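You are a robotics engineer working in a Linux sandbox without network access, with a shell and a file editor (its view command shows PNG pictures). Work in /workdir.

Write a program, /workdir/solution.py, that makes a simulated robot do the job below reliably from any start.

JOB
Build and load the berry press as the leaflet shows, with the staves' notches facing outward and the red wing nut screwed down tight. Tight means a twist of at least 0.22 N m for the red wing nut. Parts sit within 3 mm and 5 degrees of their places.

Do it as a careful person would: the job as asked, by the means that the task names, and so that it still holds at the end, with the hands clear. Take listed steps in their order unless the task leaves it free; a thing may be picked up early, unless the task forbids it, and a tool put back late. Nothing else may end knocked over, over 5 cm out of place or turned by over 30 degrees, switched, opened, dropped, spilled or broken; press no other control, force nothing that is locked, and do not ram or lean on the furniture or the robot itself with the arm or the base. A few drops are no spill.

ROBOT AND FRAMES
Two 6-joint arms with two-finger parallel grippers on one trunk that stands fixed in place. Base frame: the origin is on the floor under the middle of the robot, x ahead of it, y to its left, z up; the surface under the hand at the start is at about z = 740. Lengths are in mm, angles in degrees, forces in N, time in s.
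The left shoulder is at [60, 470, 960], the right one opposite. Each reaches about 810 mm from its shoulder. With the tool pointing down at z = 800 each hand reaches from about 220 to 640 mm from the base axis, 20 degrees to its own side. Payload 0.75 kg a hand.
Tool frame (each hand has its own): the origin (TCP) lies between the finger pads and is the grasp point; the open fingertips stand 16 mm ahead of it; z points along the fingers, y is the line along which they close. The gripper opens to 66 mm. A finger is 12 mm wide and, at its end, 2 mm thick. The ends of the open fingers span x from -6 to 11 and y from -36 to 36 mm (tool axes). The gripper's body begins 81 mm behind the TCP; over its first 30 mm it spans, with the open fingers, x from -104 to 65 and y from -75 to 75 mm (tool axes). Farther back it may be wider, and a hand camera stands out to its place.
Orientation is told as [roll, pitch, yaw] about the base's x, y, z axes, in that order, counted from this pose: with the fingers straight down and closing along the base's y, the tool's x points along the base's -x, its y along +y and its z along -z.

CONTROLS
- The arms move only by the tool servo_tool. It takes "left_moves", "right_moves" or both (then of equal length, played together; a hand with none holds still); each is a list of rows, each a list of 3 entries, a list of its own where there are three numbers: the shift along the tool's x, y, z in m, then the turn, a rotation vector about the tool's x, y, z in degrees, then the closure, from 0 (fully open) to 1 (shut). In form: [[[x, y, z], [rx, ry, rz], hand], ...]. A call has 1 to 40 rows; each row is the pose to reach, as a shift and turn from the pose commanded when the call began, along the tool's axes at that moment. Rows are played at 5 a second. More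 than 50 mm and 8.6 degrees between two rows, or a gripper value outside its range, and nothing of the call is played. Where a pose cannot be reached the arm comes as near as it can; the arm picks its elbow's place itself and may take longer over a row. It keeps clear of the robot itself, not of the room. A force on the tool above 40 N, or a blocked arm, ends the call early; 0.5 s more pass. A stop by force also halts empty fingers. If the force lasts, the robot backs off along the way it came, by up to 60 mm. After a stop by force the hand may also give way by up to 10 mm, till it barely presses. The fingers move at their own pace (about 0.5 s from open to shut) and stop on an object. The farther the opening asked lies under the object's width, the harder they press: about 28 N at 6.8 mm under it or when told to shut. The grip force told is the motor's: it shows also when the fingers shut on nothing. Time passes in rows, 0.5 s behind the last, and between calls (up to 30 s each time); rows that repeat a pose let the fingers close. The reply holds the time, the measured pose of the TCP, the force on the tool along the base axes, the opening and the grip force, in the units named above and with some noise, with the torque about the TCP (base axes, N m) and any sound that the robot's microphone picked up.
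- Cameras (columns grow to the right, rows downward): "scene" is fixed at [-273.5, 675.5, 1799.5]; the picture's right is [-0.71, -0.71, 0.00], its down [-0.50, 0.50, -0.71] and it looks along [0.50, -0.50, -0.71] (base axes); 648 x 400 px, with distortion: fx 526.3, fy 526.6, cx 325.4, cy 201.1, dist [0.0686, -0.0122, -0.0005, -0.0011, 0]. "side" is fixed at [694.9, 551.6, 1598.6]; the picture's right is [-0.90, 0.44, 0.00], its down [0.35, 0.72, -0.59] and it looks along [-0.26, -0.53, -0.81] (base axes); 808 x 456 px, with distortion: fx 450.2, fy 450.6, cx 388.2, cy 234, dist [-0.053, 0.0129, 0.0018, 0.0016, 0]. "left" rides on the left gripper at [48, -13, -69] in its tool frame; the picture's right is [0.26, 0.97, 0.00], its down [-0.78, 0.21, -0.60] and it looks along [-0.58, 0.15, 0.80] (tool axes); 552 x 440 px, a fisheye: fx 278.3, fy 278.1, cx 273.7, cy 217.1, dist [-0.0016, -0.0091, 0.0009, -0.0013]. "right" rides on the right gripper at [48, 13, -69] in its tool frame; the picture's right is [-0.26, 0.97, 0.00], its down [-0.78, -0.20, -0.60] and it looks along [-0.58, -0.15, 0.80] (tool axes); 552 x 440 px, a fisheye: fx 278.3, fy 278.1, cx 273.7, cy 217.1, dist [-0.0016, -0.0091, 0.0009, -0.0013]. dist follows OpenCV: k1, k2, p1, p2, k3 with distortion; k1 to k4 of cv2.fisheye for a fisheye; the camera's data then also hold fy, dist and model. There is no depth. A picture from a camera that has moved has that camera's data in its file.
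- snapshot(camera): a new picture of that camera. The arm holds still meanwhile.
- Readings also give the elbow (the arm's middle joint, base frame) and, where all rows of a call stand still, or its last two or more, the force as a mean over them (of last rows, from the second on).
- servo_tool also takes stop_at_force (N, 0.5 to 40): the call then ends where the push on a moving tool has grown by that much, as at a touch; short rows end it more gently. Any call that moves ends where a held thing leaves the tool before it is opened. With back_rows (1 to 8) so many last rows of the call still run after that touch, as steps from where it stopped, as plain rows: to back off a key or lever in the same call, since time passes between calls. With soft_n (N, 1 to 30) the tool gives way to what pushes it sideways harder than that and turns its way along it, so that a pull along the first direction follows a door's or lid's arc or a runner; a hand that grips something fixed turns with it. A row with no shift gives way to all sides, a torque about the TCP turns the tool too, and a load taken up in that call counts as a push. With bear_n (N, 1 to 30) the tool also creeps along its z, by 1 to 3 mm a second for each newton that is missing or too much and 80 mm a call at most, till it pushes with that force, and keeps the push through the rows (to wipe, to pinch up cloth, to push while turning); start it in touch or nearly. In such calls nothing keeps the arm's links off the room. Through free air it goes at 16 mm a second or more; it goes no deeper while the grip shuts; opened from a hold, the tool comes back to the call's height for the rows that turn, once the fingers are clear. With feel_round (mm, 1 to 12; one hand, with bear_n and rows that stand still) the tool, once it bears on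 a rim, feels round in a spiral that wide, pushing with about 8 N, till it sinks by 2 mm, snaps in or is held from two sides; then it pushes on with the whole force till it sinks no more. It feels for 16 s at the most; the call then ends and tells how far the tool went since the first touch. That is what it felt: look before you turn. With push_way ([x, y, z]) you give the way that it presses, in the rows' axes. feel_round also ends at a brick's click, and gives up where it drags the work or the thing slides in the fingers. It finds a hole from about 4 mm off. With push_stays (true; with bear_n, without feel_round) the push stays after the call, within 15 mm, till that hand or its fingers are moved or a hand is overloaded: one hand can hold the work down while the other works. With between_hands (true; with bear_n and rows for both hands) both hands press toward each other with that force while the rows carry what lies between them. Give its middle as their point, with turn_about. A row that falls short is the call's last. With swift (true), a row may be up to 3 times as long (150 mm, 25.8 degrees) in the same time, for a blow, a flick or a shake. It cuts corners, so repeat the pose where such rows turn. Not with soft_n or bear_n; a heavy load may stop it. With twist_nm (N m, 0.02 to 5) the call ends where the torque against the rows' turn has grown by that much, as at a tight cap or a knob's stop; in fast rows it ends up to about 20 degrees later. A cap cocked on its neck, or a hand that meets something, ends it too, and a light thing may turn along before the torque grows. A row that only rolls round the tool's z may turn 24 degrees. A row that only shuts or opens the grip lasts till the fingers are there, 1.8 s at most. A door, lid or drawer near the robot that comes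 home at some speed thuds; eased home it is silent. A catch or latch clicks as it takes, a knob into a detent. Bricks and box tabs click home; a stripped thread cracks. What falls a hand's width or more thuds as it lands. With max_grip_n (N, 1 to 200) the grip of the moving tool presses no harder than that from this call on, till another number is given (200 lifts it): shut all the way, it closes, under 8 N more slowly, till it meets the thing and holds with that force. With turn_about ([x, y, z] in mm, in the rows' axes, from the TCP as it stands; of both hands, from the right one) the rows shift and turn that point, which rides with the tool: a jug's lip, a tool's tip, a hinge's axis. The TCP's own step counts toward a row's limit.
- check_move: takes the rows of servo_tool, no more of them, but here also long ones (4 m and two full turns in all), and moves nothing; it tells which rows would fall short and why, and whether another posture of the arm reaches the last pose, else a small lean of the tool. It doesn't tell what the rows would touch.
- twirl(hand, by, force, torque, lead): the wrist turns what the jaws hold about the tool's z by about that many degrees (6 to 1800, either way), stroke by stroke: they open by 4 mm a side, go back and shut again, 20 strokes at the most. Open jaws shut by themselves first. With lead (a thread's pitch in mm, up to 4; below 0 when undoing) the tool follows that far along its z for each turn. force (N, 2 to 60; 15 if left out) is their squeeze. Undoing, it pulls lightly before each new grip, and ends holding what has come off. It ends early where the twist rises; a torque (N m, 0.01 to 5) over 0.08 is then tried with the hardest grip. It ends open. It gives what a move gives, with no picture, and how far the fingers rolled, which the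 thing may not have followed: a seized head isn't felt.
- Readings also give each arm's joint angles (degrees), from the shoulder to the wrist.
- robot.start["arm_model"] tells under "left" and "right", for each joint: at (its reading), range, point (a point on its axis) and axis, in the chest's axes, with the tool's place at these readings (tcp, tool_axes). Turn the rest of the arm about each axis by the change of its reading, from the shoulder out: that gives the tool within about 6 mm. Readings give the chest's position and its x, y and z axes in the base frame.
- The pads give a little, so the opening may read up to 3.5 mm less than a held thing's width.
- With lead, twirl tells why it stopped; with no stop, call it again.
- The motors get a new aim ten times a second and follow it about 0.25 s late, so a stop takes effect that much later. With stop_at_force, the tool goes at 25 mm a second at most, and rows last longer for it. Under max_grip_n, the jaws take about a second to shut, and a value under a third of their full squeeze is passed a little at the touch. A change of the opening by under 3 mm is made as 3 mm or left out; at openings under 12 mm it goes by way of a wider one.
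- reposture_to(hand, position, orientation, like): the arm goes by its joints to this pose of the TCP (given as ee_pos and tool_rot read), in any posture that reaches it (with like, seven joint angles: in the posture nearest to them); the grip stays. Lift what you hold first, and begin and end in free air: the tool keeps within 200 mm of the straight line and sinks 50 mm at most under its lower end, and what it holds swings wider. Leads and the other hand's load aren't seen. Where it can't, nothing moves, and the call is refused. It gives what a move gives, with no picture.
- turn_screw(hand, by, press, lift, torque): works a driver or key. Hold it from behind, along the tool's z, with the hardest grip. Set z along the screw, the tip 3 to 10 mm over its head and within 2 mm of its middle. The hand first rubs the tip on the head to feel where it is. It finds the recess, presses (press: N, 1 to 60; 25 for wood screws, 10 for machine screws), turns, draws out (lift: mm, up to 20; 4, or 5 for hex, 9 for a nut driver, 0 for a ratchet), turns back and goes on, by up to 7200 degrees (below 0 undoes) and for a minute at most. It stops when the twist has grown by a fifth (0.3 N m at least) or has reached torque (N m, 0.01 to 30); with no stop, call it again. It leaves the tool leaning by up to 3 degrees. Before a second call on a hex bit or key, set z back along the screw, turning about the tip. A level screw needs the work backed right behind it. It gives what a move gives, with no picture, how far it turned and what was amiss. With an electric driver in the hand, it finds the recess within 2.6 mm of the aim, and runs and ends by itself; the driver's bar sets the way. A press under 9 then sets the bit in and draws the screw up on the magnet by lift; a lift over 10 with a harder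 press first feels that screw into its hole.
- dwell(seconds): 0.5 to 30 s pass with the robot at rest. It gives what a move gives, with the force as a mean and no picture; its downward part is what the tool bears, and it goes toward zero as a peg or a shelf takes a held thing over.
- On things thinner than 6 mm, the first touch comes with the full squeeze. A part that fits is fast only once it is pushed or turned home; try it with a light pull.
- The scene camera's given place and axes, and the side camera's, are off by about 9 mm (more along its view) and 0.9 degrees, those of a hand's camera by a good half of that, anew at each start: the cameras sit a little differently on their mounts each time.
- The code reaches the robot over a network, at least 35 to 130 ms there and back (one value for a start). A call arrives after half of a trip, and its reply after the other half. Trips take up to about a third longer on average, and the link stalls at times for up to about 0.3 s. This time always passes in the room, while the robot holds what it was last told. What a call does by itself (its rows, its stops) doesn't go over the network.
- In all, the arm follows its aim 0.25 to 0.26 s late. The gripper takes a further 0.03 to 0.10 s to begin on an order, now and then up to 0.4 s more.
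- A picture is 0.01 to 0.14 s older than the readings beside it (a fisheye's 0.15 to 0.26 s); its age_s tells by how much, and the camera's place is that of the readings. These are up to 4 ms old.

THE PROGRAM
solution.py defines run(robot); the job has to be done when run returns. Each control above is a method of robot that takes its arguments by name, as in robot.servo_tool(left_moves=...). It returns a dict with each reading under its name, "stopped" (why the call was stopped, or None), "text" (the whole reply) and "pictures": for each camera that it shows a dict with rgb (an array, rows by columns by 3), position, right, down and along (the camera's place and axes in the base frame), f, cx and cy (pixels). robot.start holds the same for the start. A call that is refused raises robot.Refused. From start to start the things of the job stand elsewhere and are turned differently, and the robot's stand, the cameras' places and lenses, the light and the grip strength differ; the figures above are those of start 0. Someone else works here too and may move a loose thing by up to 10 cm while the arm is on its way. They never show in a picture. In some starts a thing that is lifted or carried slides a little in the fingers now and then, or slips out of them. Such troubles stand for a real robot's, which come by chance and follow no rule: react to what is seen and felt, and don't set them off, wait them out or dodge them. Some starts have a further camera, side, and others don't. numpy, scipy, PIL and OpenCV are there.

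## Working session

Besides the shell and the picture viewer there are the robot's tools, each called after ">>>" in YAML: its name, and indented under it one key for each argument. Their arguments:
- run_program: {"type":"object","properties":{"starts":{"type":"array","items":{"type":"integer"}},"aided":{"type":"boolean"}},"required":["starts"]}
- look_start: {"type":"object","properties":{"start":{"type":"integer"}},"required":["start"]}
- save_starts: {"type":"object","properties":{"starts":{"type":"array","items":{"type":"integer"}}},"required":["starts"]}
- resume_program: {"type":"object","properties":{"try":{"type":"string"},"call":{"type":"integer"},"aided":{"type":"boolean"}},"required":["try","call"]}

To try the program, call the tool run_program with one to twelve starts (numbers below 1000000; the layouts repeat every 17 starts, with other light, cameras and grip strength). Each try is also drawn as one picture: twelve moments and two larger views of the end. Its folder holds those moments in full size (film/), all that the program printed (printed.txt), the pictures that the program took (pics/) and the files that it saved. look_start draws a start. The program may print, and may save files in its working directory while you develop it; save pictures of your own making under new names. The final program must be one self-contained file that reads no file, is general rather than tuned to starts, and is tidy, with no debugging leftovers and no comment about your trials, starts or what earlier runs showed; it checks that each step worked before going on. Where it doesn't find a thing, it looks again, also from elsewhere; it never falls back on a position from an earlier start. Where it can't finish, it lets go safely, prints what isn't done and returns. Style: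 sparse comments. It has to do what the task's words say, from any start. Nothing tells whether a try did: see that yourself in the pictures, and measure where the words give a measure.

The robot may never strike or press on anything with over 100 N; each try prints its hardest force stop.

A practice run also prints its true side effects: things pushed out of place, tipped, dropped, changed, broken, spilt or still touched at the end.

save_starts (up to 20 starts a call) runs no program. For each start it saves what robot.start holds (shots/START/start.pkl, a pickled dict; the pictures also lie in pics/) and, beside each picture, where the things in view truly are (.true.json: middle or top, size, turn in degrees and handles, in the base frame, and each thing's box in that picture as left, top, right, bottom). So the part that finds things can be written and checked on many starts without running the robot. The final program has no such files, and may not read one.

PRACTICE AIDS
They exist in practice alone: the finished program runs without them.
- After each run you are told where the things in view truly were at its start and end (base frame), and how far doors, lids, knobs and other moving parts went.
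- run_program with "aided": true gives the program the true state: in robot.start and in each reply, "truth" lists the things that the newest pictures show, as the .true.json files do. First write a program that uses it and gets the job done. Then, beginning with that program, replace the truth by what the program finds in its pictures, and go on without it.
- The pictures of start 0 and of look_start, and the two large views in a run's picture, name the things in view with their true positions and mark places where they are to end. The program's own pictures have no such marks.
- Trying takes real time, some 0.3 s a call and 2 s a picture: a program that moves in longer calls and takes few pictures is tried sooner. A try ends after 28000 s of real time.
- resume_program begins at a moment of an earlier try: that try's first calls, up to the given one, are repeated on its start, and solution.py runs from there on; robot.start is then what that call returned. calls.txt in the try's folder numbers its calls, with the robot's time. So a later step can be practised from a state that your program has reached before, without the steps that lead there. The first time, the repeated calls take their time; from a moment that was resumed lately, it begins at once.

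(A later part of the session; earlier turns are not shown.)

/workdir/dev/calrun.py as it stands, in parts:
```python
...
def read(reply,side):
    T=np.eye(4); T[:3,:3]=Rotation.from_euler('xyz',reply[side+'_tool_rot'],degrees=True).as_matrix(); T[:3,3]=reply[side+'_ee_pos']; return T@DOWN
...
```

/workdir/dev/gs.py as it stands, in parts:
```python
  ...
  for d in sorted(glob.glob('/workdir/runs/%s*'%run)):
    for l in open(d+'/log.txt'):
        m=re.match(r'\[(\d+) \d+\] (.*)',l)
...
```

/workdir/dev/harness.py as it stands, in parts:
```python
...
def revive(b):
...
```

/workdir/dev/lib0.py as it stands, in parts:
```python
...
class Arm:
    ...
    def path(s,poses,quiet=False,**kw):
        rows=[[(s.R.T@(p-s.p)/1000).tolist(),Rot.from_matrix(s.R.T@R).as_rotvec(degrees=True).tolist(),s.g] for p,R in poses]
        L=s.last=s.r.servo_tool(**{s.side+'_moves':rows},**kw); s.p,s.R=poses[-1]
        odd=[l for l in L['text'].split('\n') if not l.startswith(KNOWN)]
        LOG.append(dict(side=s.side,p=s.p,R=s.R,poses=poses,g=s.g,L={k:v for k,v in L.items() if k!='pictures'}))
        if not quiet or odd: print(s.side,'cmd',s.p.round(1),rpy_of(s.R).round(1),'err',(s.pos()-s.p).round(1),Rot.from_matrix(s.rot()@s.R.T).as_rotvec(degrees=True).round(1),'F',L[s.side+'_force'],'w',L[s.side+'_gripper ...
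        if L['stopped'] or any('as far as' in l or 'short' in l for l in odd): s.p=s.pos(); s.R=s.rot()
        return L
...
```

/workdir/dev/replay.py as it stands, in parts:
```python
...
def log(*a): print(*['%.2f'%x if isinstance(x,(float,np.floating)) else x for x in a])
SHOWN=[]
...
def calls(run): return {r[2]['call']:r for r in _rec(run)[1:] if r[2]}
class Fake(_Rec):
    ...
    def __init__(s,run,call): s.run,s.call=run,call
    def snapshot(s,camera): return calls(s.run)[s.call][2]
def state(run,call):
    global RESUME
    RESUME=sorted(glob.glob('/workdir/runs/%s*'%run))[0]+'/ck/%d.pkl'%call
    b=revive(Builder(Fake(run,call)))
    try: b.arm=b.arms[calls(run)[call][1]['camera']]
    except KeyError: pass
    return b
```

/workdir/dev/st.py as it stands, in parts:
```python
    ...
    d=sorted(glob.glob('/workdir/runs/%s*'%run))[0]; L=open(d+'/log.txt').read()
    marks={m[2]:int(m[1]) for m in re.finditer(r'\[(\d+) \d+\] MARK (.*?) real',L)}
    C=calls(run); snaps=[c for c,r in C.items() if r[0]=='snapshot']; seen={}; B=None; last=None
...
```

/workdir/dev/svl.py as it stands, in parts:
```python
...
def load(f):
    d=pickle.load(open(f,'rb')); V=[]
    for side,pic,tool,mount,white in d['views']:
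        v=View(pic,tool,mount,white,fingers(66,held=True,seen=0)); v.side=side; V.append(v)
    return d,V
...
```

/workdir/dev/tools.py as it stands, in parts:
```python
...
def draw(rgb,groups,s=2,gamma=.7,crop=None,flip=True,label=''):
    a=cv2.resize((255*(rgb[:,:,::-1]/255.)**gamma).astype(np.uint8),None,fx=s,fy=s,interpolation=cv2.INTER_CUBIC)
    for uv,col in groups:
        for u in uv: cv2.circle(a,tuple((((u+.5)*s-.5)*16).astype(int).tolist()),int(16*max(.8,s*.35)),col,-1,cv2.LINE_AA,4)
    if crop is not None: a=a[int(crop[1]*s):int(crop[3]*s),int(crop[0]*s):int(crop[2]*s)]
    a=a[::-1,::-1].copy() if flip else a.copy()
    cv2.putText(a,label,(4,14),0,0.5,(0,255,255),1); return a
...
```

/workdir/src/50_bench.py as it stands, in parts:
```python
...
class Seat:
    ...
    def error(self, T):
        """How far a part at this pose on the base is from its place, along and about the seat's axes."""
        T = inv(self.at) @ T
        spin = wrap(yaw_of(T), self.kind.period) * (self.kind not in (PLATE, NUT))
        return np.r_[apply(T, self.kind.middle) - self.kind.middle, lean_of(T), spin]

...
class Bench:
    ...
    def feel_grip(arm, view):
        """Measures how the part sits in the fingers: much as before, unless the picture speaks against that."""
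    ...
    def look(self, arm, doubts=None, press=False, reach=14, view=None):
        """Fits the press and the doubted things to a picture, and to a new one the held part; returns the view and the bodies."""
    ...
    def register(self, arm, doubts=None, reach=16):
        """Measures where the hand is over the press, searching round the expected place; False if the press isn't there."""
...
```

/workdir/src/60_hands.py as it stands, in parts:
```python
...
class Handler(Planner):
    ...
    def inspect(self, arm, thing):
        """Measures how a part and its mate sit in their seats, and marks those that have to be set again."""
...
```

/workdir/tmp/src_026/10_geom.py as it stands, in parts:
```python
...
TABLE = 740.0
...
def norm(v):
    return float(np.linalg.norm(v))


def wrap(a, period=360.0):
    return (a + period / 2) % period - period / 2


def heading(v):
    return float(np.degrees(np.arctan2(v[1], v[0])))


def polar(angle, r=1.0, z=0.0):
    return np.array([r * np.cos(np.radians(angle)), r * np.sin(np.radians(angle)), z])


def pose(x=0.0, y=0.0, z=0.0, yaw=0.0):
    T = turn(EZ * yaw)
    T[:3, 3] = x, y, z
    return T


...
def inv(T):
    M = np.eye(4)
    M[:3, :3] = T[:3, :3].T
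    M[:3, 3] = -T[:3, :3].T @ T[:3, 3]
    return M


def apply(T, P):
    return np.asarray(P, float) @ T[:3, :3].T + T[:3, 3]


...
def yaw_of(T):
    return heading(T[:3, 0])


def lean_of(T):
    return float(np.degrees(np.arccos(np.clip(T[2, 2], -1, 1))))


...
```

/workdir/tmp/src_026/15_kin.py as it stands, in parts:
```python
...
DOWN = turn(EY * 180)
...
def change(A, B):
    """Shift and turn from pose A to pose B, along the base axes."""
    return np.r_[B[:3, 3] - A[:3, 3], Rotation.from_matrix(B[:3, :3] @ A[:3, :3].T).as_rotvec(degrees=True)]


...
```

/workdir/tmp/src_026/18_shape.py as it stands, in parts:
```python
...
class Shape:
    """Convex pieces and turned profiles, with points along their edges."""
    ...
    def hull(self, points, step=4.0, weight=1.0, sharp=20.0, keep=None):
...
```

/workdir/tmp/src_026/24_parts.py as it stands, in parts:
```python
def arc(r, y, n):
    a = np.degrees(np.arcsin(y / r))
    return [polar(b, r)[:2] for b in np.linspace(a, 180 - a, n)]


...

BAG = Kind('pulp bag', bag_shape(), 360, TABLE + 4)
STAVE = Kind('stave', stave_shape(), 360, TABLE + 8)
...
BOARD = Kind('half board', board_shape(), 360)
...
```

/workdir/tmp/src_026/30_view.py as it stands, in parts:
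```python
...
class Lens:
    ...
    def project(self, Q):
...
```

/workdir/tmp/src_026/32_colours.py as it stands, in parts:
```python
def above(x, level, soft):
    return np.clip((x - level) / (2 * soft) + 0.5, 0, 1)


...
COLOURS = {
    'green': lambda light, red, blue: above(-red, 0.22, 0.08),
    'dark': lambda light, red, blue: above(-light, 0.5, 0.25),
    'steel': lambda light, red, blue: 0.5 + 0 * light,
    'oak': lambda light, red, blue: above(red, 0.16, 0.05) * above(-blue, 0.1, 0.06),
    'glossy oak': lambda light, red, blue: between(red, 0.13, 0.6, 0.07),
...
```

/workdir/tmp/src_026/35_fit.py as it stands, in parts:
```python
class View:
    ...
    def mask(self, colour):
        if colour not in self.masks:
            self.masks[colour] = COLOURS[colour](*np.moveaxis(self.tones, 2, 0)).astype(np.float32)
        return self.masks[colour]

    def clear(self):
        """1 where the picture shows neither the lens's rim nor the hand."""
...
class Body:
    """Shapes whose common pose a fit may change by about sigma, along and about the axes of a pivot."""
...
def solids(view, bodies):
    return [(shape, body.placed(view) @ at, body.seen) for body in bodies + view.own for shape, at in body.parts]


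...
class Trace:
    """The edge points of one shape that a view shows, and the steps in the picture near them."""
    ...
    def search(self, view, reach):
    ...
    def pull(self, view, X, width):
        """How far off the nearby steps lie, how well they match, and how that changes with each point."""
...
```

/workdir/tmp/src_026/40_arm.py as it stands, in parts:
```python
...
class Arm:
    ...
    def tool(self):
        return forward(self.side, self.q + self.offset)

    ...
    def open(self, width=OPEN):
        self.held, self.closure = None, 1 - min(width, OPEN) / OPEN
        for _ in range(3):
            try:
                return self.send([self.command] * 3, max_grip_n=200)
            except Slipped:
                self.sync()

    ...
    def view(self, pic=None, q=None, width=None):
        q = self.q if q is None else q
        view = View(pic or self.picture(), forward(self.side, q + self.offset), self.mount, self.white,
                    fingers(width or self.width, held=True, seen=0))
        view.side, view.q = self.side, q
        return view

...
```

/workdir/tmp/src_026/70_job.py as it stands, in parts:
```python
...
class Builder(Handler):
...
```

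View /workdir/tmp/a.png

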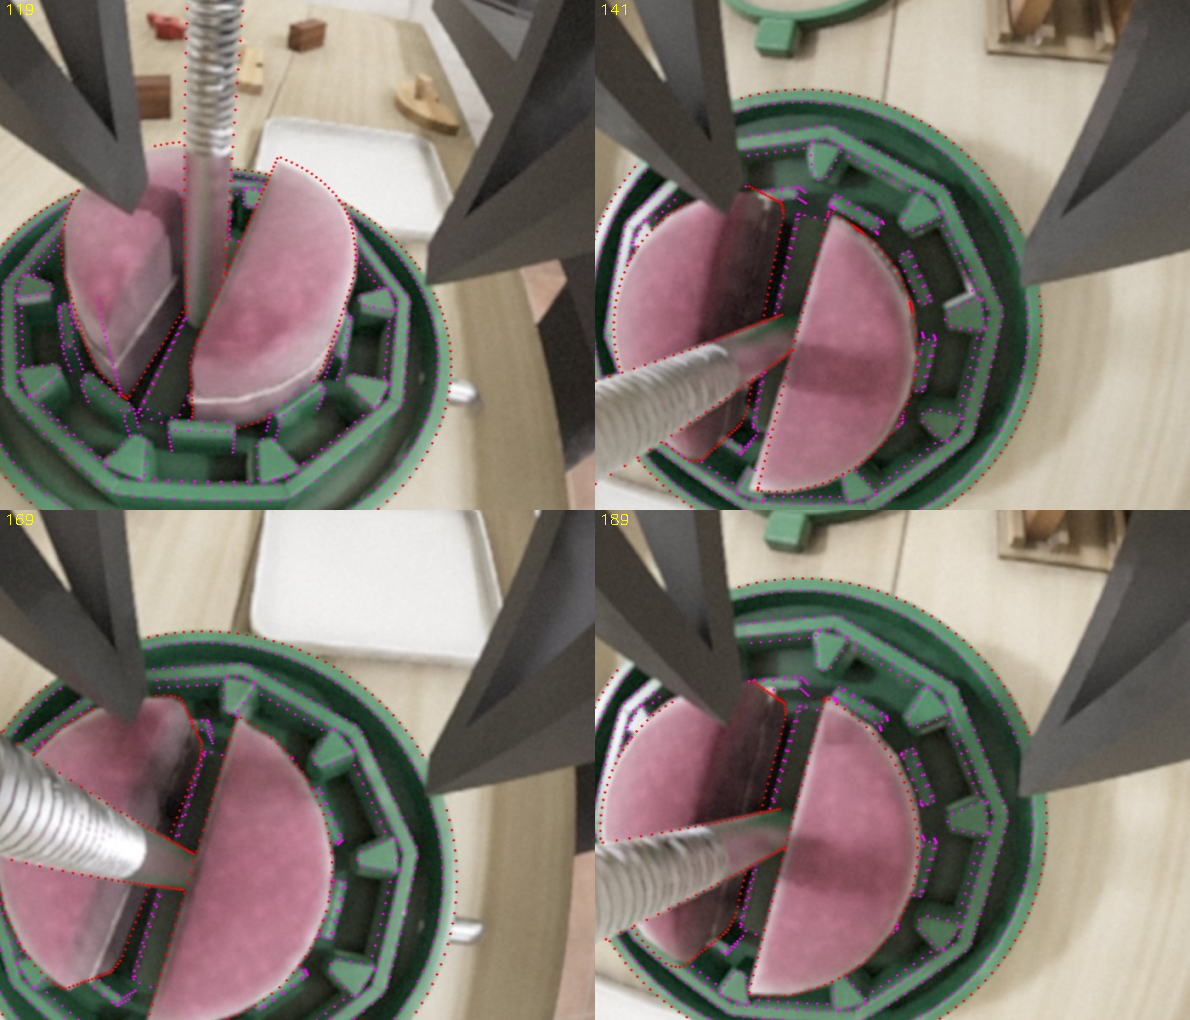

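```bash
cd /workdir && cat src/32_colours.py src/18_shape.py src/30_view.py dev/tools.py
```

```text
def above(x, level, soft):
    return np.clip((x - level) / (2 * soft) + 0.5, 0, 1)


def between(x, low, high, soft):
    return above(x, low, soft) - above(x, high, soft)


# Tones are logarithms, counted from the table's colour.
COLOURS = {
    'green': lambda light, red, blue: above(-red, 0.22, 0.08),
    'dark': lambda light, red, blue: above(-light, 0.5, 0.25),
    'steel': lambda light, red, blue: 0.5 + 0 * light,
    'oak': lambda light, red, blue: above(red, 0.16, 0.05) * above(-blue, 0.1, 0.06),
    'glossy oak': lambda light, red, blue: between(red, 0.13, 0.6, 0.07),
    'tan': lambda light, red, blue: above(red, 0.05, 0.08) * (1 - above(red + blue, 0.42, 0.08)),
    'walnut': lambda light, red, blue: between(red, 0.19, 0.55, 0.05) * between(blue, -0.3, 0.08, 0.05),
    'pale walnut': lambda *tones: np.maximum(COLOURS['walnut'](*tones), 0.6 * COLOURS['tan'](*tones)),
    'red': lambda light, red, blue: above(red - blue, 0.4, 0.1) * above(red, 0.55, 0.1),
    'berry': lambda light, red, blue: between(red, 0.08, 0.74, 0.05) * above(blue - np.minimum(0.4 * red, 0.1), 0.03, 0.05),
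    'pale berry': lambda light, red, blue: above(red, 0.05, 0.1) * above(red + blue, 0.15, 0.15),
    'beech': lambda light, red, blue: above(red - blue + np.maximum(0.17 * light, 0.35 * light), 0.085, 0.07) * above(-red, -0.21, 0.04),
    'grey': lambda light, red, blue: above(blue - red, 0.11, 0.05) * between(red, -0.2, 0.08, 0.04),
    'table': lambda light, red, blue: between(red, -0.08, 0.1, 0.02) * between(blue, -0.18, 0.11, 0.02) * above(light, -0.9, 0.1),
    'paper': lambda light, red, blue: above(blue - red, 0.16, 0.04) * above(light, -0.5, 0.1),
}


# ---------------------------------------------------------------- shapes

class Shape:
    """Convex pieces and turned profiles, with points along their edges."""

    def __init__(self, colour=None):
        self.colour, self.cover = colour, self
        self.edges = np.zeros((0, 14))
        self.hulls, self.cones, self.corners, self.faces, self.skins = [], [], [], [], {}

    def add_edges(self, P, T, Na, Nb, crease, weight):
        n = len(P)
        cols = [np.broadcast_to(c, (n, 3)) for c in (P, T, Na, Nb)]
        self.edges = np.vstack([self.edges, np.c_[(*cols, np.full(n, crease), np.full(n, weight))]])

    def hull(self, points, step=4.0, weight=1.0, sharp=20.0, keep=None):
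        points = np.asarray(points, float)
        h = ConvexHull(points)
        self.hulls.append(h.equations[np.unique(h.equations.round(4), axis=0, return_index=True)[1]])
        self.corners.append(points[h.vertices])
        self.faces.extend(points[h.simplices])
        for i, tri in enumerate(h.simplices if weight else []):
            for k, j in enumerate(h.neighbors[i]):
                na, nb = h.equations[i, :3], h.equations[j, :3]
                if j < i or na @ nb > 0.9999:
                    continue
                a, b = points[np.delete(tri, k)]
                n = int(norm(b - a) / step + 0.7)
                if n and (keep is None or keep(a, b)):
                    P = a + np.outer((np.arange(n) + 0.5) / n, b - a)
                    self.add_edges(P, unit(b - a), na, nb, na @ nb < np.cos(np.radians(sharp)), weight)
        return self

    def box(self, x, y, z, at=np.eye(4), **options):
        return self.hull(apply(at, [(a, b, c) for a in x for b in y for c in z]), **options)

    def prism(self, section, x, at=np.eye(4), **options):
        """A section in y and z, drawn out along x."""
        return self.hull(apply(at, [(a, b, c) for a in x for b, c in section]), **options)

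    def lathe(self, profile, centre=(0.0, 0.0), step=4.0, weight=1.0, sharp=20.0, hide=()):
        """A closed profile of (r, z), counterclockwise, turned about an upright axis."""
        prof = np.asarray(profile, float)
        side = unit(np.roll(prof, -1, 0) - prof)
        normals = np.c_[side[:, 1], -side[:, 0]]
        for i, (r, z) in enumerate(prof):
            nxt = prof[(i + 1) % len(prof)]
            if max(r, nxt[0]) > 0:
                self.cones.append([*centre, r, z, *nxt, *normals[i], step, weight])
            if r > 0:
                n = int(2 * np.pi * r / step) + 6
                a = (np.arange(n) + 0.37 * i) * 2 * np.pi / n
                out = np.c_[np.cos(a), np.sin(a), 0 * a]
                P = out * r + [*centre, z]
                na, nb = (out * m[0] + EZ * m[1] for m in (normals[i - 1], normals[i]))
                self.corners.append(P[::max(1, n // 16)])
                if weight and i not in hide:
                    crease = normals[i - 1] @ normals[i] < np.cos(np.radians(sharp))
                    self.add_edges(P, np.cross(EZ, out), na, nb, crease, weight)
        return self

    def outline(self, eye):
        """Edge points that face the eye: place, direction, outward normal (0 at creases), weight."""
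        E = self.edges
        to_eye = unit(eye - E[:, :3])
        fa, fb = (E[:, 6:9] * to_eye).sum(1), (E[:, 9:12] * to_eye).sum(1)
        rim = fa * fb < 0
        ok = rim | ((E[:, 12] > 0) & (np.minimum(fa, fb) > 0))
        rows = [np.c_[E[:, :6], unit(E[:, 6:9] + E[:, 9:12]) * rim[:, None], E[:, 13]][ok]]
        for cx, cy, r0, z0, r1, z1, a, b, step, weight in self.cones:
            e = eye - [cx, cy, 0]
            c = (r0 - b * (e[2] - z0) / a) / np.hypot(e[0], e[1] + 1e-9) if a > 0.3 and weight else 2
            n = int(np.hypot(r1 - r0, z1 - z0) / step + 0.5)
            for s in (-1, 1) if abs(c) < 1 and n else ():
                out = polar(heading(e) + s * np.degrees(np.arccos(c)))
                p0, p1 = out * r0 + [cx, cy, z0], out * r1 + [cx, cy, z1]
                P = p0 + np.outer((np.arange(n) + 0.5) / n, p1 - p0)
                rows.append(np.c_[P, np.tile(np.r_[unit(p1 - p0), out * a + EZ * b, weight], (n, 1))])
        return np.vstack(rows)

    def hides(self, eye, P, slack=0.5):
        """Which of the points lie behind this shape as seen from the eye."""
        hidden = np.zeros(len(P), bool)
        D = P - eye
        length = np.linalg.norm(D, axis=1)
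        D = D / length[:, None]
        mid, size = self.ball()
        along = D @ (mid - eye)
        near = np.flatnonzero((norm(mid - eye) ** 2 - along ** 2 < size ** 2) & (length > along - size))
        D, end, hit = D[near], length[near] - slack, hidden[near]
        with np.errstate(divide='ignore', invalid='ignore'):
            for planes in self.hulls if len(near) else ():
                rate = D @ planes[:, :3].T
                t = -(planes[:, :3] @ eye + planes[:, 3] + 0.05) / rate
                enter, leave = np.where(rate < 0, t, 0).max(1), np.where(rate >= 0, t, 1e9).min(1)
                hit |= enter < np.minimum(leave, end)
            for cx, cy, r0, z0, r1, z1, a, b, _, _ in self.cones if len(near) else ():
                e = eye - [cx, cy, 0]
                if abs(a) < 1e-6:
                    roots = [(z0 - e[2]) / D[:, 2]]
                else:
                    k, m = r0 - b * (e[2] - z0) / a, -b * D[:, 2] / a
                    A, B = (D[:, :2] ** 2).sum(1) - m * m, D[:, :2] @ e[:2] - k * m
                    root = np.sqrt(B * B - A * (e[:2] @ e[:2] - k * k) - 1e-3)
                    roots = [(-B - root) / A, (-B + root) / A]
                for t in roots:
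                    X = e + D * t[:, None]
                    s = (np.hypot(X[:, 0], X[:, 1]) - r0) / (r1 - r0) if abs(a) < 1e-6 else (X[:, 2] - z0) / (z1 - z0)
                    hit |= (t > 0) & (t < end - slack) & (s >= 0) & (s <= 1)
        hidden[near] = hit
        return hidden

    def ball(self):
        if not hasattr(self, 'points'):
            self.points = np.vstack(self.corners)
            self.middle = (self.points.min(0) + self.points.max(0)) / 2
            self.size = np.linalg.norm(self.points - self.middle, axis=1).max() + 2
        return self.middle, self.size

    def skin(self, step):
        """Points all over the surface, about a step apart."""
        if step not in self.skins:
            P = []
            for a, b, c in self.faces:
                n = int(max(norm(a - b), norm(b - c), norm(c - a)) / step * 1.5) + 1
                u, v = np.triu_indices(n + 1)
                P.append(a + np.outer(u, b - c) / n + np.outer(v, c - a) / n)
            for cx, cy, r0, z0, r1, z1, *_ in self.cones:
                for r, z in np.linspace((r0, z0), (r1, z1), int(np.hypot(r1 - r0, z1 - z0) / step) + 2):
                    a = np.linspace(0, 2 * np.pi, int(2 * np.pi * r / step) + 2)
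                    P.append(np.c_[cx + r * np.cos(a), cy + r * np.sin(a), z + 0 * a])
            P = np.vstack(P)
            P = P[np.argsort(-np.linalg.norm(P - self.ball()[0], axis=1))]
            self.skins[step] = P[np.unique(np.floor(P / step), axis=0, return_index=True)[1]]
        return self.skins[step]


# ---------------------------------------------------------------- pictures

class Lens:
    def __init__(self, pic):
        self.f = np.array([pic['f'], pic.get('fy', pic['f'])])
        self.c = np.array([pic['cx'], pic['cy']])
        self.k = np.asarray(pic.get('dist', np.zeros(5)), float)
        self.fisheye = pic.get('model') == 'fisheye'
        self.size = np.array(pic['rgb'].shape[1::-1])

    def project(self, Q):
        k = self.k
        r = np.hypot(Q[..., 0], Q[..., 1]) + 1e-9
        if self.fisheye:
            a = np.minimum(np.arctan2(r, Q[..., 2]), 1.5)
            m = a * (1 + a ** 2 * (k[0] + a ** 2 * (k[1] + a ** 2 * (k[2] + a ** 2 * k[3]))))
        else:
            a = np.minimum(r / np.maximum(Q[..., 2], 1e-3), 1.5)
            m = a * (1 + a ** 2 * (k[0] + a ** 2 * k[1]))
        return Q[..., :2] * (m / r)[..., None] * self.f + self.c

    def rays(self, uv):
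        K = np.array([[self.f[0], 0, self.c[0]], [0, self.f[1], self.c[1]], [0, 0, 1]])
        undistort = cv2.fisheye.undistortPoints if self.fisheye else cv2.undistortPoints
        xy = undistort(np.asarray(uv, float).reshape(-1, 1, 2), K, self.k).reshape(-1, 2)
        return unit(np.c_[xy, np.ones(len(xy))])

    def inside(self, uv, margin=3):
        ok = (uv > margin).all(-1) & (uv < self.size - 1 - margin).all(-1)
        return ok & (np.linalg.norm((uv - self.c) / self.f, axis=-1) < 1.0) if self.fisheye else ok


def camera_pose(pic):
    T = np.eye(4)
    T[:3, :3] = Rotation.from_matrix(np.array([pic['right'], pic['down'], pic['along']]).T).as_matrix()
    T[:3, 3] = pic['position']
    return T


def sample(image, uv):
    uv = np.asarray(uv, np.float32)
    flat = uv.reshape(-1, 2)
    rows = -(-len(flat) // 1024)
    grid = np.resize(flat, (max(rows, 1), 1024, 2)) if len(flat) else np.zeros((1, 1024, 2), np.float32)
    out = cv2.remap(image, grid, None, cv2.INTER_LINEAR, borderMode=cv2.BORDER_REPLICATE)
    return out.reshape(-1, *image.shape[2:])[:len(flat)].reshape(*uv.shape[:-1], *image.shape[2:])
import sys,os,json,pickle,glob,numpy as np,cv2
np.set_printoptions(precision=2,suppress=True,linewidth=170)
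def source(upto='99'):
    return ''.join(open(f).read() for f in sorted(glob.glob('/workdir/src/*.py')) if os.path.basename(f)[:2]<=upto)
def use(g,upto='99'):
    for f in sorted(glob.glob('/workdir/src/*.py')):
        if os.path.basename(f)[:2]<=upto: exec(compile(open(f).read(),f,'exec'),g)
def load(path):
    d=json.load(open(path[:-4]+'.json')); d['rgb']=cv2.imread(path)[:,:,::-1].copy()
    for k in('position','right','down','along','dist'): d[k]=np.array(d[k],float)
    return d
def draw(rgb,groups,s=2,gamma=.7,crop=None,flip=True,label=''):
    a=cv2.resize((255*(rgb[:,:,::-1]/255.)**gamma).astype(np.uint8),None,fx=s,fy=s,interpolation=cv2.INTER_CUBIC)
    for uv,col in groups:
        for u in uv: cv2.circle(a,tuple((((u+.5)*s-.5)*16).astype(int).tolist()),int(16*max(.8,s*.35)),col,-1,cv2.LINE_AA,4)
    if crop is not None: a=a[int(crop[1]*s):int(crop[3]*s),int(crop[0]*s):int(crop[2]*s)]
    a=a[::-1,::-1].copy() if flip else a.copy()
    cv2.putText(a,label,(4,14),0,0.5,(0,255,255),1); return a
def grid(L,cols,out='/workdir/tmp/a.png'):
    h=max(a.shape[0] for a in L);w=max(a.shape[1] for a in L)
    L=[np.pad(a,((0,h-a.shape[0]),(0,w-a.shape[1]),(0,0))) for a in L]
    while len(L)%cols: L.append(L[0]*0)
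    cv2.imwrite(out,np.vstack([np.hstack(L[i:i+cols]) for i in range(0,len(L),cols)]))
```

```bash
cd /workdir/dev && cat > mkins.py <<'E'
"""mkins.py RUN... : notes the inspect moments of aided runs with the truth in the true base frame -> tmp/ins.pkl"""
from replay import *
import sys,re
P='/workdir/tmp/ins.pkl'; D=pickle.load(open(P,'rb')) if os.path.exists(P) else {}
for pat in sys.argv[1:]:
  for d in sorted(glob.glob('/workdir/runs/%s*'%pat)):
    run=os.path.basename(d); L=open(d+'/log.txt').read(); C=calls(run)
    marks={m[2]:int(m[1]) for m in re.finditer(r'\[(\d+) \d+\] MARK (.*?) real',L)}
    if 'stave' not in marks: continue
    TR=lambda c:(lambda tr:tr.get('things',tr) if isinstance(tr,dict) else tr)(C[c][2]['truth'])
    snaps=[c for c,r in C.items() if r[0]=='snapshot']
    b=state(run,max(c for c in snaps if c<=marks['stave'])); seen={}
    for c in snaps:
        if marks['pulp bag']<c<=marks['stave']:
            for x in TR(c):
                p=apply(inv(b.base),x['centre'])
                if 'stave' in x['name'] and np.hypot(*p[:2])<85 and p[2]<99 and not x['tilt']: seen[round((heading(p)-18)/36)%10]=x['centre'][:2]
    k=np.array(list(seen)); X=np.array(list(seen.values()),float)
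    f=lambda v:(np.array([v[:2]+polar(v[2]+18+36*i,v[3])[:2] for i in k])-X).ravel()
    r=least_squares(f,[*b.base[:2,3],yaw_of(b.base),63]); B=pose(*r.x[:2],TABLE,r.x[2])
    print(run,len(k),'base',change(b.base,B)[[0,1,5]],'r %.1f rms %.2f'%(r.x[3],r.fun.std()))
    for m in re.finditer(r'\[(\d+) \d+\] (seated|gate) (.*?)( score|\[)',L):
        c=int(m[1]); D[run,c]=dict(what=m[2],kind=m[3],B=B,truth=[x for x in TR(c) if 'stave' not in x['name']],snap=C[c][2],side=C[c][1]['camera'])
    calls.cache_clear()
for k in [k for k,v in D.items() if v['kind']=='stave']: del D[k]
for (run,c),v in list(D.items()):
    v['snap']=None
pickle.dump(D,open(P,'wb')); print(len(D))
E
rm -f ../tmp/ins.pkl; python3 mkins.py 026 027; cat rec.py
```

```text
026_start48 10 base [0.1 3.9 0.5] r 62.8 rms 0.40
026_start49 10 base [-3.8 -4.7 -0.8] r 63.0 rms 0.37
026_start50 10 base [-1.9  4.2  0.4] r 62.9 rms 0.41
026_start51 10 base [-5.4  0.5  0.3] r 62.9 rms 0.36
026_start52 10 base [-9.4 10.4  0.7] r 63.0 rms 0.36
026_start53 10 base [-11.8  -3.6  -0.5] r 62.8 rms 0.38
027_start54 10 base [-5.7 -0.3 -0.3] r 63.0 rms 0.32
027_start55 10 base [ 1.9  0.5 -0.3] r 62.9 rms 0.30
027_start56 10 base [-4.8 -2.5 -0.4] r 63.0 rms 0.42
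027_start57 10 base [-6.9  2.4  0.3] r 62.9 rms 0.41
027_start58 10 base [-4.6  2.6  0.6] r 62.9 rms 0.31
027_start59 10 base [-0.3 -5.4 -1.1] r 63.0 rms 0.41
611
import pickle,glob,cv2,numpy as np
def rec(run):
    f=open(sorted(glob.glob('/workdir/runs/%s*'%run))[0]+'/rec.pkl','rb'); L=[]
    try:
        while 1: L.append(pickle.load(f))
    except EOFError: pass
    for r in L[1:]:
        for p in ((r[2] or {}).get('pictures') or {}).values(): p['rgb']=cv2.imdecode(p['rgb'],1)
    return L
```

```bash
cd /workdir/dev && sed -i "s/^    v\['snap'\]=None/    pass/; s/for k in \[k for k,v in D.items() if v\['kind'\]=='stave'\]/for k in [k for k,v in D.items() if v['kind']=='stave' or (v['what']=='gate' and not any('bag' in x['name'] and x['centre'][2]>822 for x in v['truth']))]/" mkins.py && rm -f ../tmp/ins.pkl && python3 mkins.py 026 027 | tail -1 && cat > ins.py <<'E'
"""evaluation of inspect against the truth"""
from replay import *
import replay,sys
replay.log=lambda *a:None
D=pickle.load(open('/workdir/tmp/ins.pkl','rb'))
def load_state(key):
    run,c=key; v=D[key]
    class F(replay.Fake):
        def snapshot(s,camera): return v['snap']
    replay.RESUME='/workdir/runs/%s/ck/%d.pkl'%key
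    b=replay.revive(replay.Builder(F(run,c))); b.arm=b.arms[v['side']]; return b
def true_pose(v,b,t):
    p=apply(inv(b.base)@t.T,t.kind.middle); word=t.kind.name.split()[-1]
    c=[x for x in v['truth'] if word in x['name'] and norm((apply(inv(v['B']),x['centre'])-p)[:2])<12]
    if not c: return None
    S=v['B']@t.seat.at
    return np.r_[apply(inv(S),c[0]['centre'])[:2]-t.kind.middle[:2]*(t.kind is BOARD and 0),wrap(c[0]['yaw']-yaw_of(S),180)]
def evaluate(name,verbose=False,how=None):
    R=[]
    for key,v in D.items():
        if v['what']!='seated' or v['kind']!=name: continue
        b=load_state(key); seated=[t for t in b.things if t.kind.name==name and t.seat]
        thing=min(seated,key=lambda t:norm(t.seat.error(inv(b.base)@t.T)))
        before={t:t.T for t in seated}; replay.SHOWN.clear()
        (how or replay.Builder.inspect)(b,b.arm,thing)
        for t in seated:
            tru=true_pose(v,b,t)
            if tru is None or t.T is before[t]: continue
            e=t.seat.error(inv(b.base)@t.T)[[0,1,4]]; sc=replay.SHOWN[-1][1][t].score
            R.append((t is thing,*(e-tru),sc,*tru))
            if verbose: print(key,v['side'][0],'lean %2.0f'%lean_of(b.arm.tool@DOWN),'seated' if t is thing else 'mate  ','%.2f'%sc,e,tru,'<<<'*int(norm((e-tru)[:2])>1.5 or abs((e-tru)[2])>2))
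    R=np.array(R)
    for w in (1,0):
        r=R[R[:,0]==w]
        if len(r): print(name,'seated' if w else 'mate  ',len(r),'mean',r[:,1:4].mean(0).round(2),'rms',np.sqrt((r[:,1:4]**2).mean(0)).round(2),'max',abs(r[:,1:4]).max(0),'score %.2f'%r[:,4].mean())
    return R
if __name__=='__main__':
    np.set_printoptions(precision=2)
    for n in sys.argv[1:]: evaluate({'bag':'pulp bag','board':'half board'}.get(n,n),os.environ.get('V'))
E
time python3 ins.py bag board block hoop
```

```text
218
pulp bag seated 38 mean [-0.19  0.16  0.16] rms [1.05 0.5  0.55] max [3.46 1.51 1.93] score 0.69
pulp bag mate   24 mean [-0.32  0.86  0.23] rms [0.94 1.04 0.65] max [2.38 2.41 1.56] score 0.66
half board seated 16 mean [-0.15 -0.35 -0.19] rms [0.42 0.58 0.48] max [0.79 0.93 0.96] score 0.68
half board mate   9 mean [ 0.17 -0.41 -0.33] rms [0.48 0.5  0.66] max [1.05 1.04 1.18] score 0.67
block seated 16 mean [ 0.08  0.11 -0.16] rms [0.69 0.44 0.59] max [1.46 0.79 1.08] score 0.65
block mate   6 mean [-0.64  0.39 -0.23] rms [0.75 0.46 0.57] max [1.28 0.65 0.82] score 0.67
hoop seated 22 mean [ 0.6   0.24 -0.2 ] rms [0.88 0.58 0.45] max [1.6  1.81 1.25] score 0.52
real	0m27.827s
user	0m27.563s
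sys	0m0.446s
```

```bash
cd /workdir/dev && V=1 python3 ins.py bag | grep "<<<\|pulp" | sed -E 's/ +/ /g'
```

```text
('026_start48', 119) r lean 36 seated 0.57 [-2.29 -0.19 -0.71] [ 0.43 0.11 -0.77] <<<
('026_start49', 107) r lean 33 seated 0.66 [-3.67 1.29 0.17] [-2.24 0.76 0.27] <<<
('026_start52', 131) r lean 35 mate 0.67 [-1.47 1.75 2.35] [-0.21 0.07 3.17] <<<
('026_start53', 100) l lean 39 seated 0.57 [ 1.13 -1.66 0.13] [-2.33 -1. -0.02] <<<
('027_start55', 109) l lean 23 mate 0.56 [ 0.03 1.17 -0.5 ] [-1.64 -0.62 -0.7 ] <<<
('027_start56', 119) l lean 21 mate 0.58 [ 2.26 -0.42 -4.41] [ 0.94 -1.37 -3.99] <<<
('027_start56', 141) l lean 25 seated 0.65 [ 0.77 0.4 -2.06] [ 2.86 -0.23 -3.99] <<<
('027_start56', 189) l lean 25 mate 0.55 [-1.81 0.68 0.85] [ 0.07 -0.42 0.01] <<<
('027_start57', 182) r lean 38 mate 0.70 [-2.24 3.02 1.69] [0.14 0.61 2.33] <<<
('027_start57', 182) r lean 38 seated 0.57 [ 1.35 -0.04 -5.03] [ 3.23 0.11 -5.67] <<<
('027_start57', 236) l lean 26 mate 0.67 [-1.44 0.55 3.08] [-0.52 -0.64 2.33] <<<
('027_start57', 285) l lean 27 mate 0.69 [-1.64 0.54 3.08] [-0.52 -0.64 2.33] <<<
('027_start59', 127) l lean 34 seated 0.68 [0.37 1.11 0.42] [-1.56 -0.4 0.36] <<<
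pulp bag seated 38 mean [-0.19 0.16 0.16] rms [1.05 0.5 0.55] max [3.46 1.51 1.93] score 0.69
pulp bag mate 24 mean [-0.32 0.86 0.23] rms [0.94 1.04 0.65] max [2.38 2.41 1.56] score 0.66
```

```bash
cd /workdir/dev && cat > t1.py <<'E'
from ins import *
L=[]
for key in [('026_start48',119),('026_start53',100),('027_start57',182),('027_start59',127)]:
    v=D[key]; b=load_state(key); seated=[t for t in b.things if t.kind is BAG or t.kind.name=='pulp bag' and t.seat]
    seated=[t for t in seated if t.seat]
    thing=min(seated,key=lambda t:norm(t.seat.error(inv(b.base)@t.T)))
    replay.SHOWN.clear(); b.inspect(b.arm,thing); view,bodies=replay.SHOWN[-1]
    uv=view.project(apply(b.base,[0,0,85.])); c=(uv[0]-110,uv[1]-95,uv[0]+110,uv[1]+95); G=[]
    th=solids(view,list(bodies.values()))
    for t in seated:
        tr=Trace(view,t.kind.shape,t.T,th); G+=[(tr.uv[tr.rim],(0,0,255)),(tr.uv[~tr.rim],(255,0,255))]
    L.append(draw(view.pic['rgb'],G,s=2.7,crop=c,label=str(key)))
out(L)
E
python3 t1.py >/dev/null
```

```text
Traceback (most recent call last):
  File "/workdir/dev/t1.py", line 12, in <module>
    L.append(draw(view.pic['rgb'],G,s=2.7,crop=c,label=str(key)))
             ~~~~^^^^^^^^^^^^^^^^^^^^^^^^^^^^^^^^^^^^^^^^^^^^^^^
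  File "/workdir/dev/tools.py", line 18, in draw
    cv2.putText(a,label,(4,14),0,0.5,(0,255,255),1); return a
    ~~~~~~~~~~~^^^^^^^^^^^^^^^^^^^^^^^^^^^^^^^^^^^^
cv2.error: OpenCV(4.12.0) :-1: error: (-5:Bad argument) in function 'putText'
> Overload resolution failed:
>  - Layout of the output array img is incompatible with cv::Mat
>  - Expected Ptr<cv::UMat> for argument 'img'
```

View /workdir/tmp/a.png

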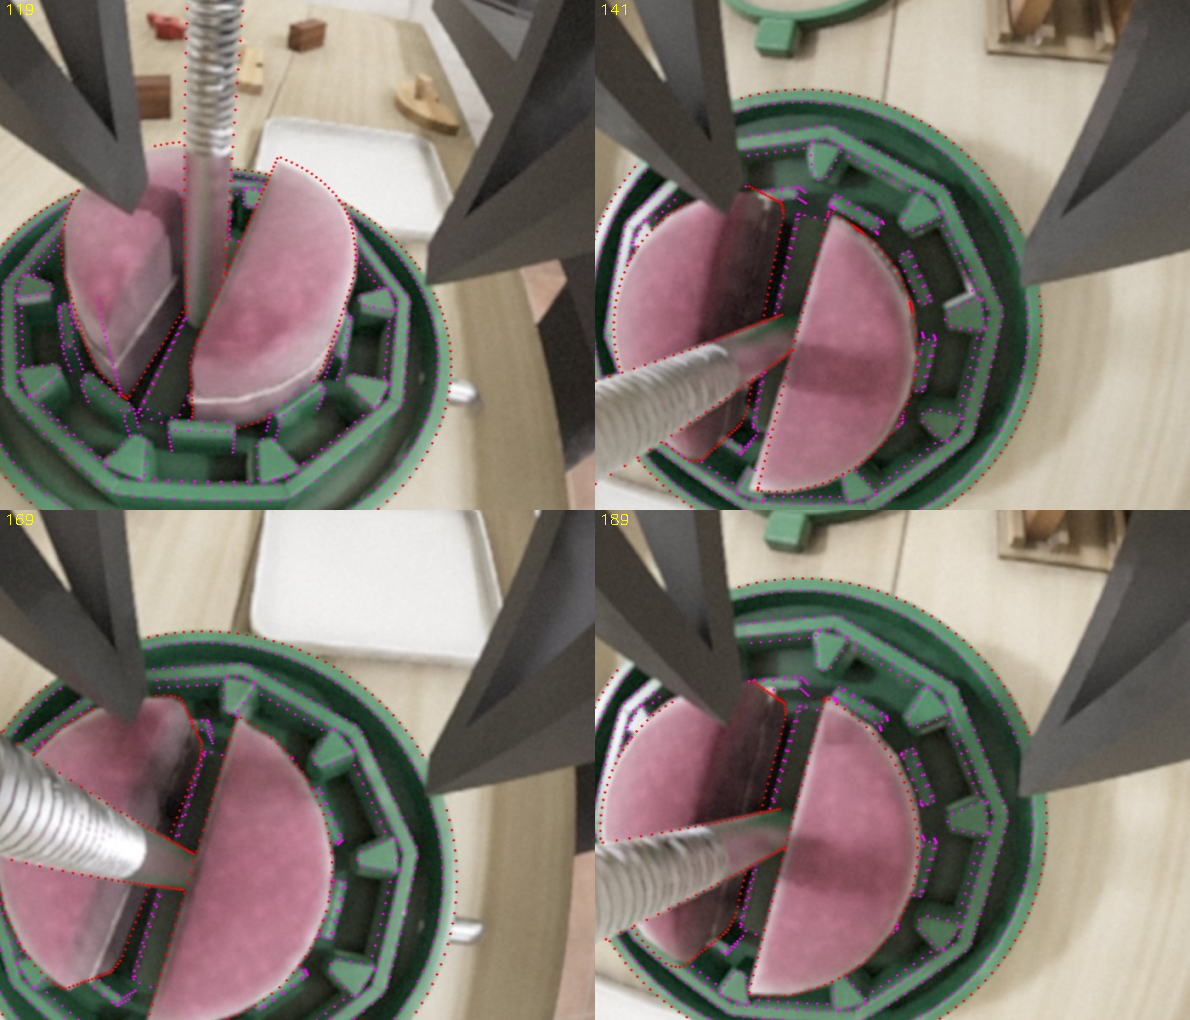

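```bash
cd /workdir/dev && sed -i 's/c=(uv\[0\]-110,uv\[1\]-95,uv\[0\]+110,uv\[1\]+95)/uv=np.clip(uv,(110,95),(442,345)); c=(uv[0]-110,uv[1]-95,uv[0]+110,uv[1]+95)/' t1.py && python3 t1.py >/dev/null
```

```text
(no output)
```

View /workdir/tmp/a.png

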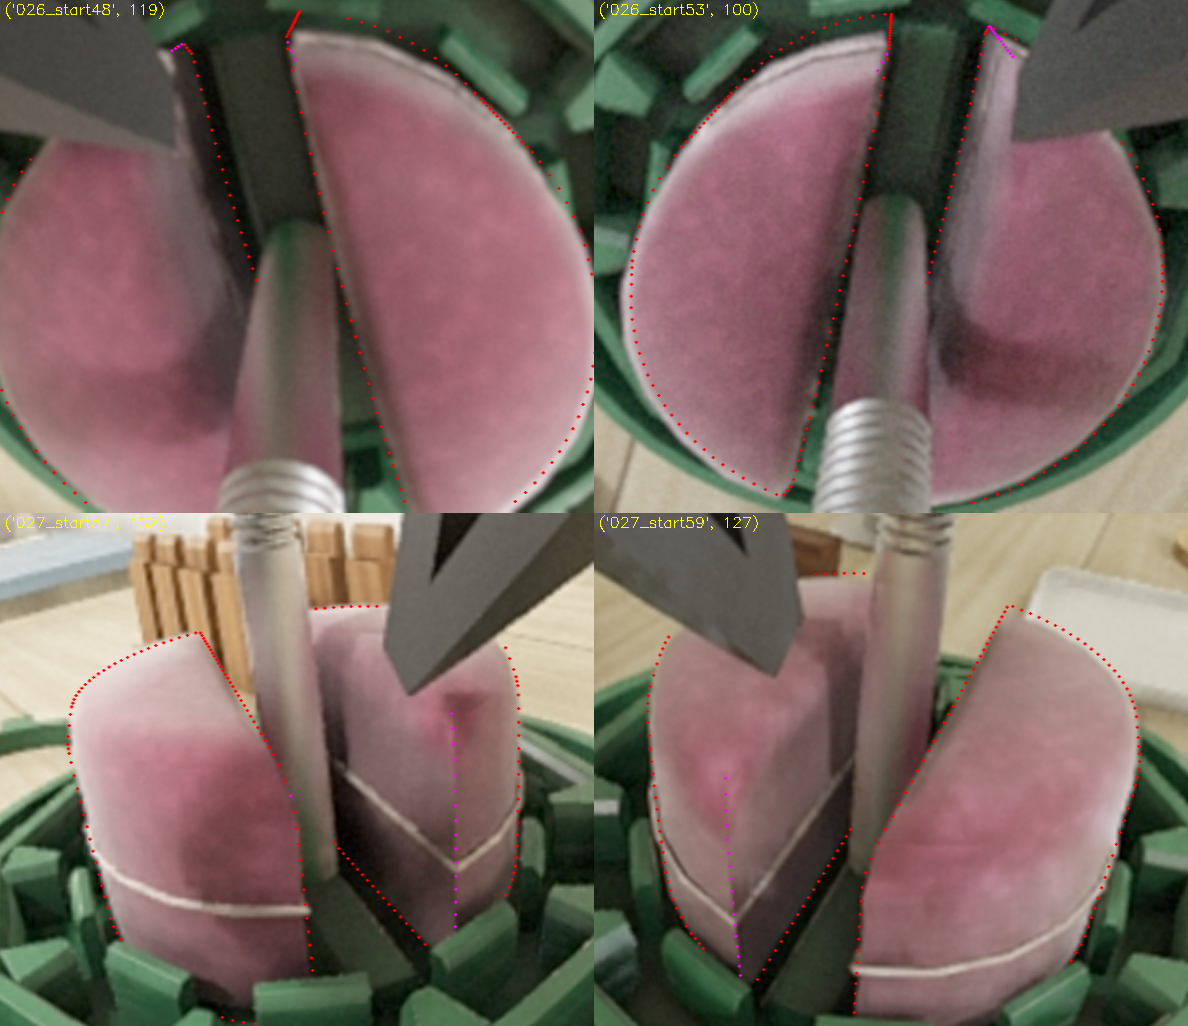

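```bash
cd /workdir/dev && cat > t2.py <<'E'
from ins import *
import replay as R
v=next(iter(D.values())); print([(x['name'],x['size']) for x in v['truth']])
np.set_printoptions(precision=2)
base=R.COLOURS['pale berry']
for k,lv in ((0.5,0.1),(0.7,0.1),(0.7,0.16)):
    R.COLOURS['pale berry']=lambda l,r,b:np.maximum(base(l,r,b),k*R.above(r,-lv,0.06))
    print(k,lv); evaluate('pulp bag')
E
python3 t2.py
```

```text
[('press base', [198.0, 233.0, 216.0]), ('green hoop', [184.0, 146.0, 16.0]), ('pulp bag', [95.0, 38.0, 62.0]), ('half board', [106.0, 53.0, 40.0]), ('press block', [24.0, 56.0, 36.0]), ('pulp bag', [95.0, 38.0, 62.0])]
0.5 0.1
pulp bag seated 38 mean [-0.18  0.21  0.18] rms [0.92 0.52 0.53] max [3.37 1.56 1.94] score 0.72
pulp bag mate   24 mean [-0.31  0.97  0.28] rms [0.85 1.19 0.84] max [2.02 2.63 1.72] score 0.70
0.7 0.1
pulp bag seated 38 mean [-0.19  0.24  0.14] rms [0.89 0.57 0.48] max [3.03 1.59 1.92] score 0.74
pulp bag mate   24 mean [-0.28  1.03  0.24] rms [0.82 1.27 0.86] max [1.6  2.77 1.88] score 0.72
0.7 0.16
pulp bag seated 38 mean [-0.2   0.24  0.13] rms [0.87 0.55 0.48] max [2.59 1.57 1.93] score 0.73
pulp bag mate   24 mean [-0.26  0.98  0.22] rms [0.76 1.23 0.88] max [1.54 2.88 1.84] score 0.71
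```

```bash
cd /workdir/dev && cat > t3.py <<'E'
from ins import *
import replay as R
from scipy.optimize import minimize
np.set_printoptions(precision=2)
base=R.COLOURS['pale berry']
R.COLOURS['pale berry']=lambda l,r,b:np.maximum(base(l,r,b),.7*R.above(r,-.16,0.06))
S=[]
for key,v in D.items():
    if v['what']!='seated' or v['kind']!='pulp bag': continue
    b=load_state(key); seated=[t for t in b.things if t.kind.name=='pulp bag' and t.seat]; ok=[]
    for t in seated:
        tru=true_pose(v,b,t)
        if tru is not None: t.T=b.base@t.seat.at@pose(tru[0],tru[1],0,tru[2]); ok.append(t)
    view,bodies=b.look(b.arm,{},True,12)
    S.append((view,[bodies['press']],[t.T for t in seated],[t in ok for t in seated]))
pickle.dump(0,open('/dev/null','wb'))
def shape(p):
    rings=[(p[0],p[1],0),(p[2],p[3],p[4]),(p[5],p[6],p[7]),(p[8],p[9],p[10]),(p[11],p[12],62)]
    return R.Shape('berry').hull([(x,y-29.5,z) for r,flat,z in rings for x,y in R.arc(r,flat,17)],step=3,sharp=80)
def score(p,w=1.2):
    sh=shape(p); tot=n=0
    for view,B,Ts,ok in S:
        bodies=[R.Body(sh,T) for T in Ts]; th=R.solids(view,B+bodies)
        for T,o in zip(Ts,ok):
            if not o: continue
            t=R.Trace(view,sh,T,th)
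            if not len(t.P): continue
            t.search(view,6); miss,total,_=t.pull(view,t.P,w)
            wt=t.weight*t.rim; tot+=(wt*total/(total+.3)).sum(); n+=wt.sum()
    return tot/n
p=np.array([44.4,11.7,47.7,10.7,10.1,47.7,10.7,52,45.4,12.1,59.1,38,18])
best=score(p); print(best,flush=True)
step=np.array([1.5,1,.5,.4,3,.5,.4,2,.8,.8,.8,3,3.])
for rnd in range(4):
    for i in range(len(p)):
        for s in (1,-1):
            moved=False
            while 1:
                q=p.copy(); q[i]+=s*step[i]; sc=score(q) if q[10]<61.8 else 0
                if sc>best+2e-4: p,best,moved=q,sc,True
                else: break
            if moved: break
    print(rnd,round(best,4),p,flush=True)
    if rnd%2: step/=2
E
time python3 t3.py
```

```text
0.5264521086041993
0 0.551 [42.9 13.7 48.7 10.7 16.1 47.7 10.7 52.  45.4 12.1 59.1 38.  18. ]
1 0.5543 [44.4 12.7 48.7 11.1 16.1 47.7 10.7 52.  45.4 12.1 59.1 38.  18. ]
2 0.5602 [43.65 13.2  48.95 11.1  17.6  47.7  10.7  53.   45.4  12.5  59.1  38.   19.5 ]
3 0.5602 [43.65 13.2  48.95 11.1  17.6  47.7  10.7  53.   45.4  12.5  59.1  38.   19.5 ]
real	0m26.032s
user	0m25.983s
sys	0m0.235s
```

```bash
cd /workdir/dev && cat > t2.py <<'E'
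from ins import *
import replay as R
np.set_printoptions(precision=2)
base=R.COLOURS['pale berry']
R.COLOURS['pale berry']=lambda l,r,b:np.maximum(base(l,r,b),.7*R.above(r,-.16,0.06))
def use_shape(rings,low=1,sharp=80):
    s=R.Shape('berry').hull([(x,y-29.5,z) for r,flat,z in rings for x,y in R.arc(r,flat,17)],step=3,sharp=sharp)
    s.edges[s.edges[:,2]<10,13]*=low
    R.BAG.shape=s; R.BAG.parts=[(s,np.eye(4))]
A=[(43.7,13.2,0),(48.9,11.1,17.6),(47.7,10.7,53),(45.4,12.5,59.1),(38,19.5,62)]
B=[(44.4,11.7,0),(48.5,10.7,14),(47.9,10.7,53),(45.4,12.3,59.1),(38,19.5,62)]
for n,r,low in (('A',A,1),('A',A,0),('B',B,1),('B',B,0)):
    use_shape(r,low); print(n,low); evaluate('pulp bag')
E
python3 t2.py
```

```text
A 1
pulp bag seated 38 mean [-0.14  0.09  0.07] rms [0.57 0.4  0.34] max [1.95 0.87 0.65] score 0.76
pulp bag mate   24 mean [-0.13  0.26  0.23] rms [0.64 0.59 0.99] max [1.47 1.24 1.96] score 0.70
A 0
pulp bag seated 38 mean [-0.18  0.07  0.07] rms [0.62 0.4  0.36] max [1.78 0.87 0.67] score 0.76
pulp bag mate   24 mean [-0.12  0.36  0.33] rms [0.72 0.64 1.08] max [1.32 1.09 2.22] score 0.70
B 1
pulp bag seated 38 mean [-0.06  0.04  0.07] rms [0.69 0.48 0.33] max [1.95 1.44 0.68] score 0.74
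pulp bag mate   24 mean [-0.23  0.91  0.22] rms [0.75 1.21 0.84] max [1.79 2.45 1.63] score 0.70
B 0
pulp bag seated 38 mean [-0.09  0.03  0.03] rms [0.64 0.42 0.34] max [1.82 0.86 0.68] score 0.75
pulp bag mate   24 mean [-0.23  0.5   0.35] rms [0.6  0.76 0.76] max [1.35 1.32 1.96] score 0.72
```

```bash
cd /workdir/dev && cat > t4.py <<'E'
from ins import *
import replay as R
np.set_printoptions(precision=2)
def use_shape(rings,low=1,sharp=80):
    s=R.Shape('berry').hull([(x,y-29.5,z) for r,flat,z in rings for x,y in R.arc(r,flat,17)],step=3,sharp=sharp)
    s.edges[s.edges[:,2]<10,13]*=low
    R.BAG.shape=s; R.BAG.parts=[(s,np.eye(4))]
def held(n=3):
    E=[]
    for key,v in D.items():
        if v['what']!='gate': continue
        b=load_state(key); arm=b.arm
        if not arm.held or arm.held.kind is not R.BAG: continue
        view=arm.view(); view.masks['berry']=view.mask('pale berry')
        for _ in range(n): b.feel_grip(arm,view)
        b.register(arm,{},6)
        T=inv(b.base)@arm.tool; est=apply(T@arm.grip,[0,0,31.])
        x=min([x for x in v['truth'] if 'bag' in x['name']],key=lambda x:norm(apply(inv(v['B']),x['centre'])-est))
        H=pose(yaw=heading(T[:3,2]))
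        E.append([*(est-apply(inv(v['B']),x['centre']))@H[:3,:3],wrap(yaw_of(T@arm.grip)-x['yaw']+yaw_of(v['B']),180),lean_of(T@arm.grip),x['tilt']])
    E=np.array(E); print(len(E),'mean',E.mean(0),'rms',np.sqrt((E**2).mean(0)),'max',abs(E).max(0))
if __name__=='__main__':
  held()
  base=R.COLOURS['pale berry']
  R.COLOURS['pale berry']=lambda l,r,b:np.maximum(base(l,r,b),.7*R.above(r,-.16,0.06))
  A=[(43.7,13.2,0),(48.9,11.1,17.6),(47.7,10.7,53),(45.4,12.5,59.1),(38,19.5,62)]
  use_shape(A); held()
E
python3 t4.py
```

```text
80 mean [ 0.51 -0.1  -1.84  0.15  0.86  1.65] rms [1.81 0.61 2.08 1.64 1.18 2.02] max [5.71 1.87 4.37 4.1  4.25 6.  ]
80 mean [ 0.67 -0.04 -1.21  0.3   1.45  1.65] rms [1.62 0.58 1.76 1.24 1.76 2.02] max [6.08 2.   5.45 4.56 4.99 6.  ]
```

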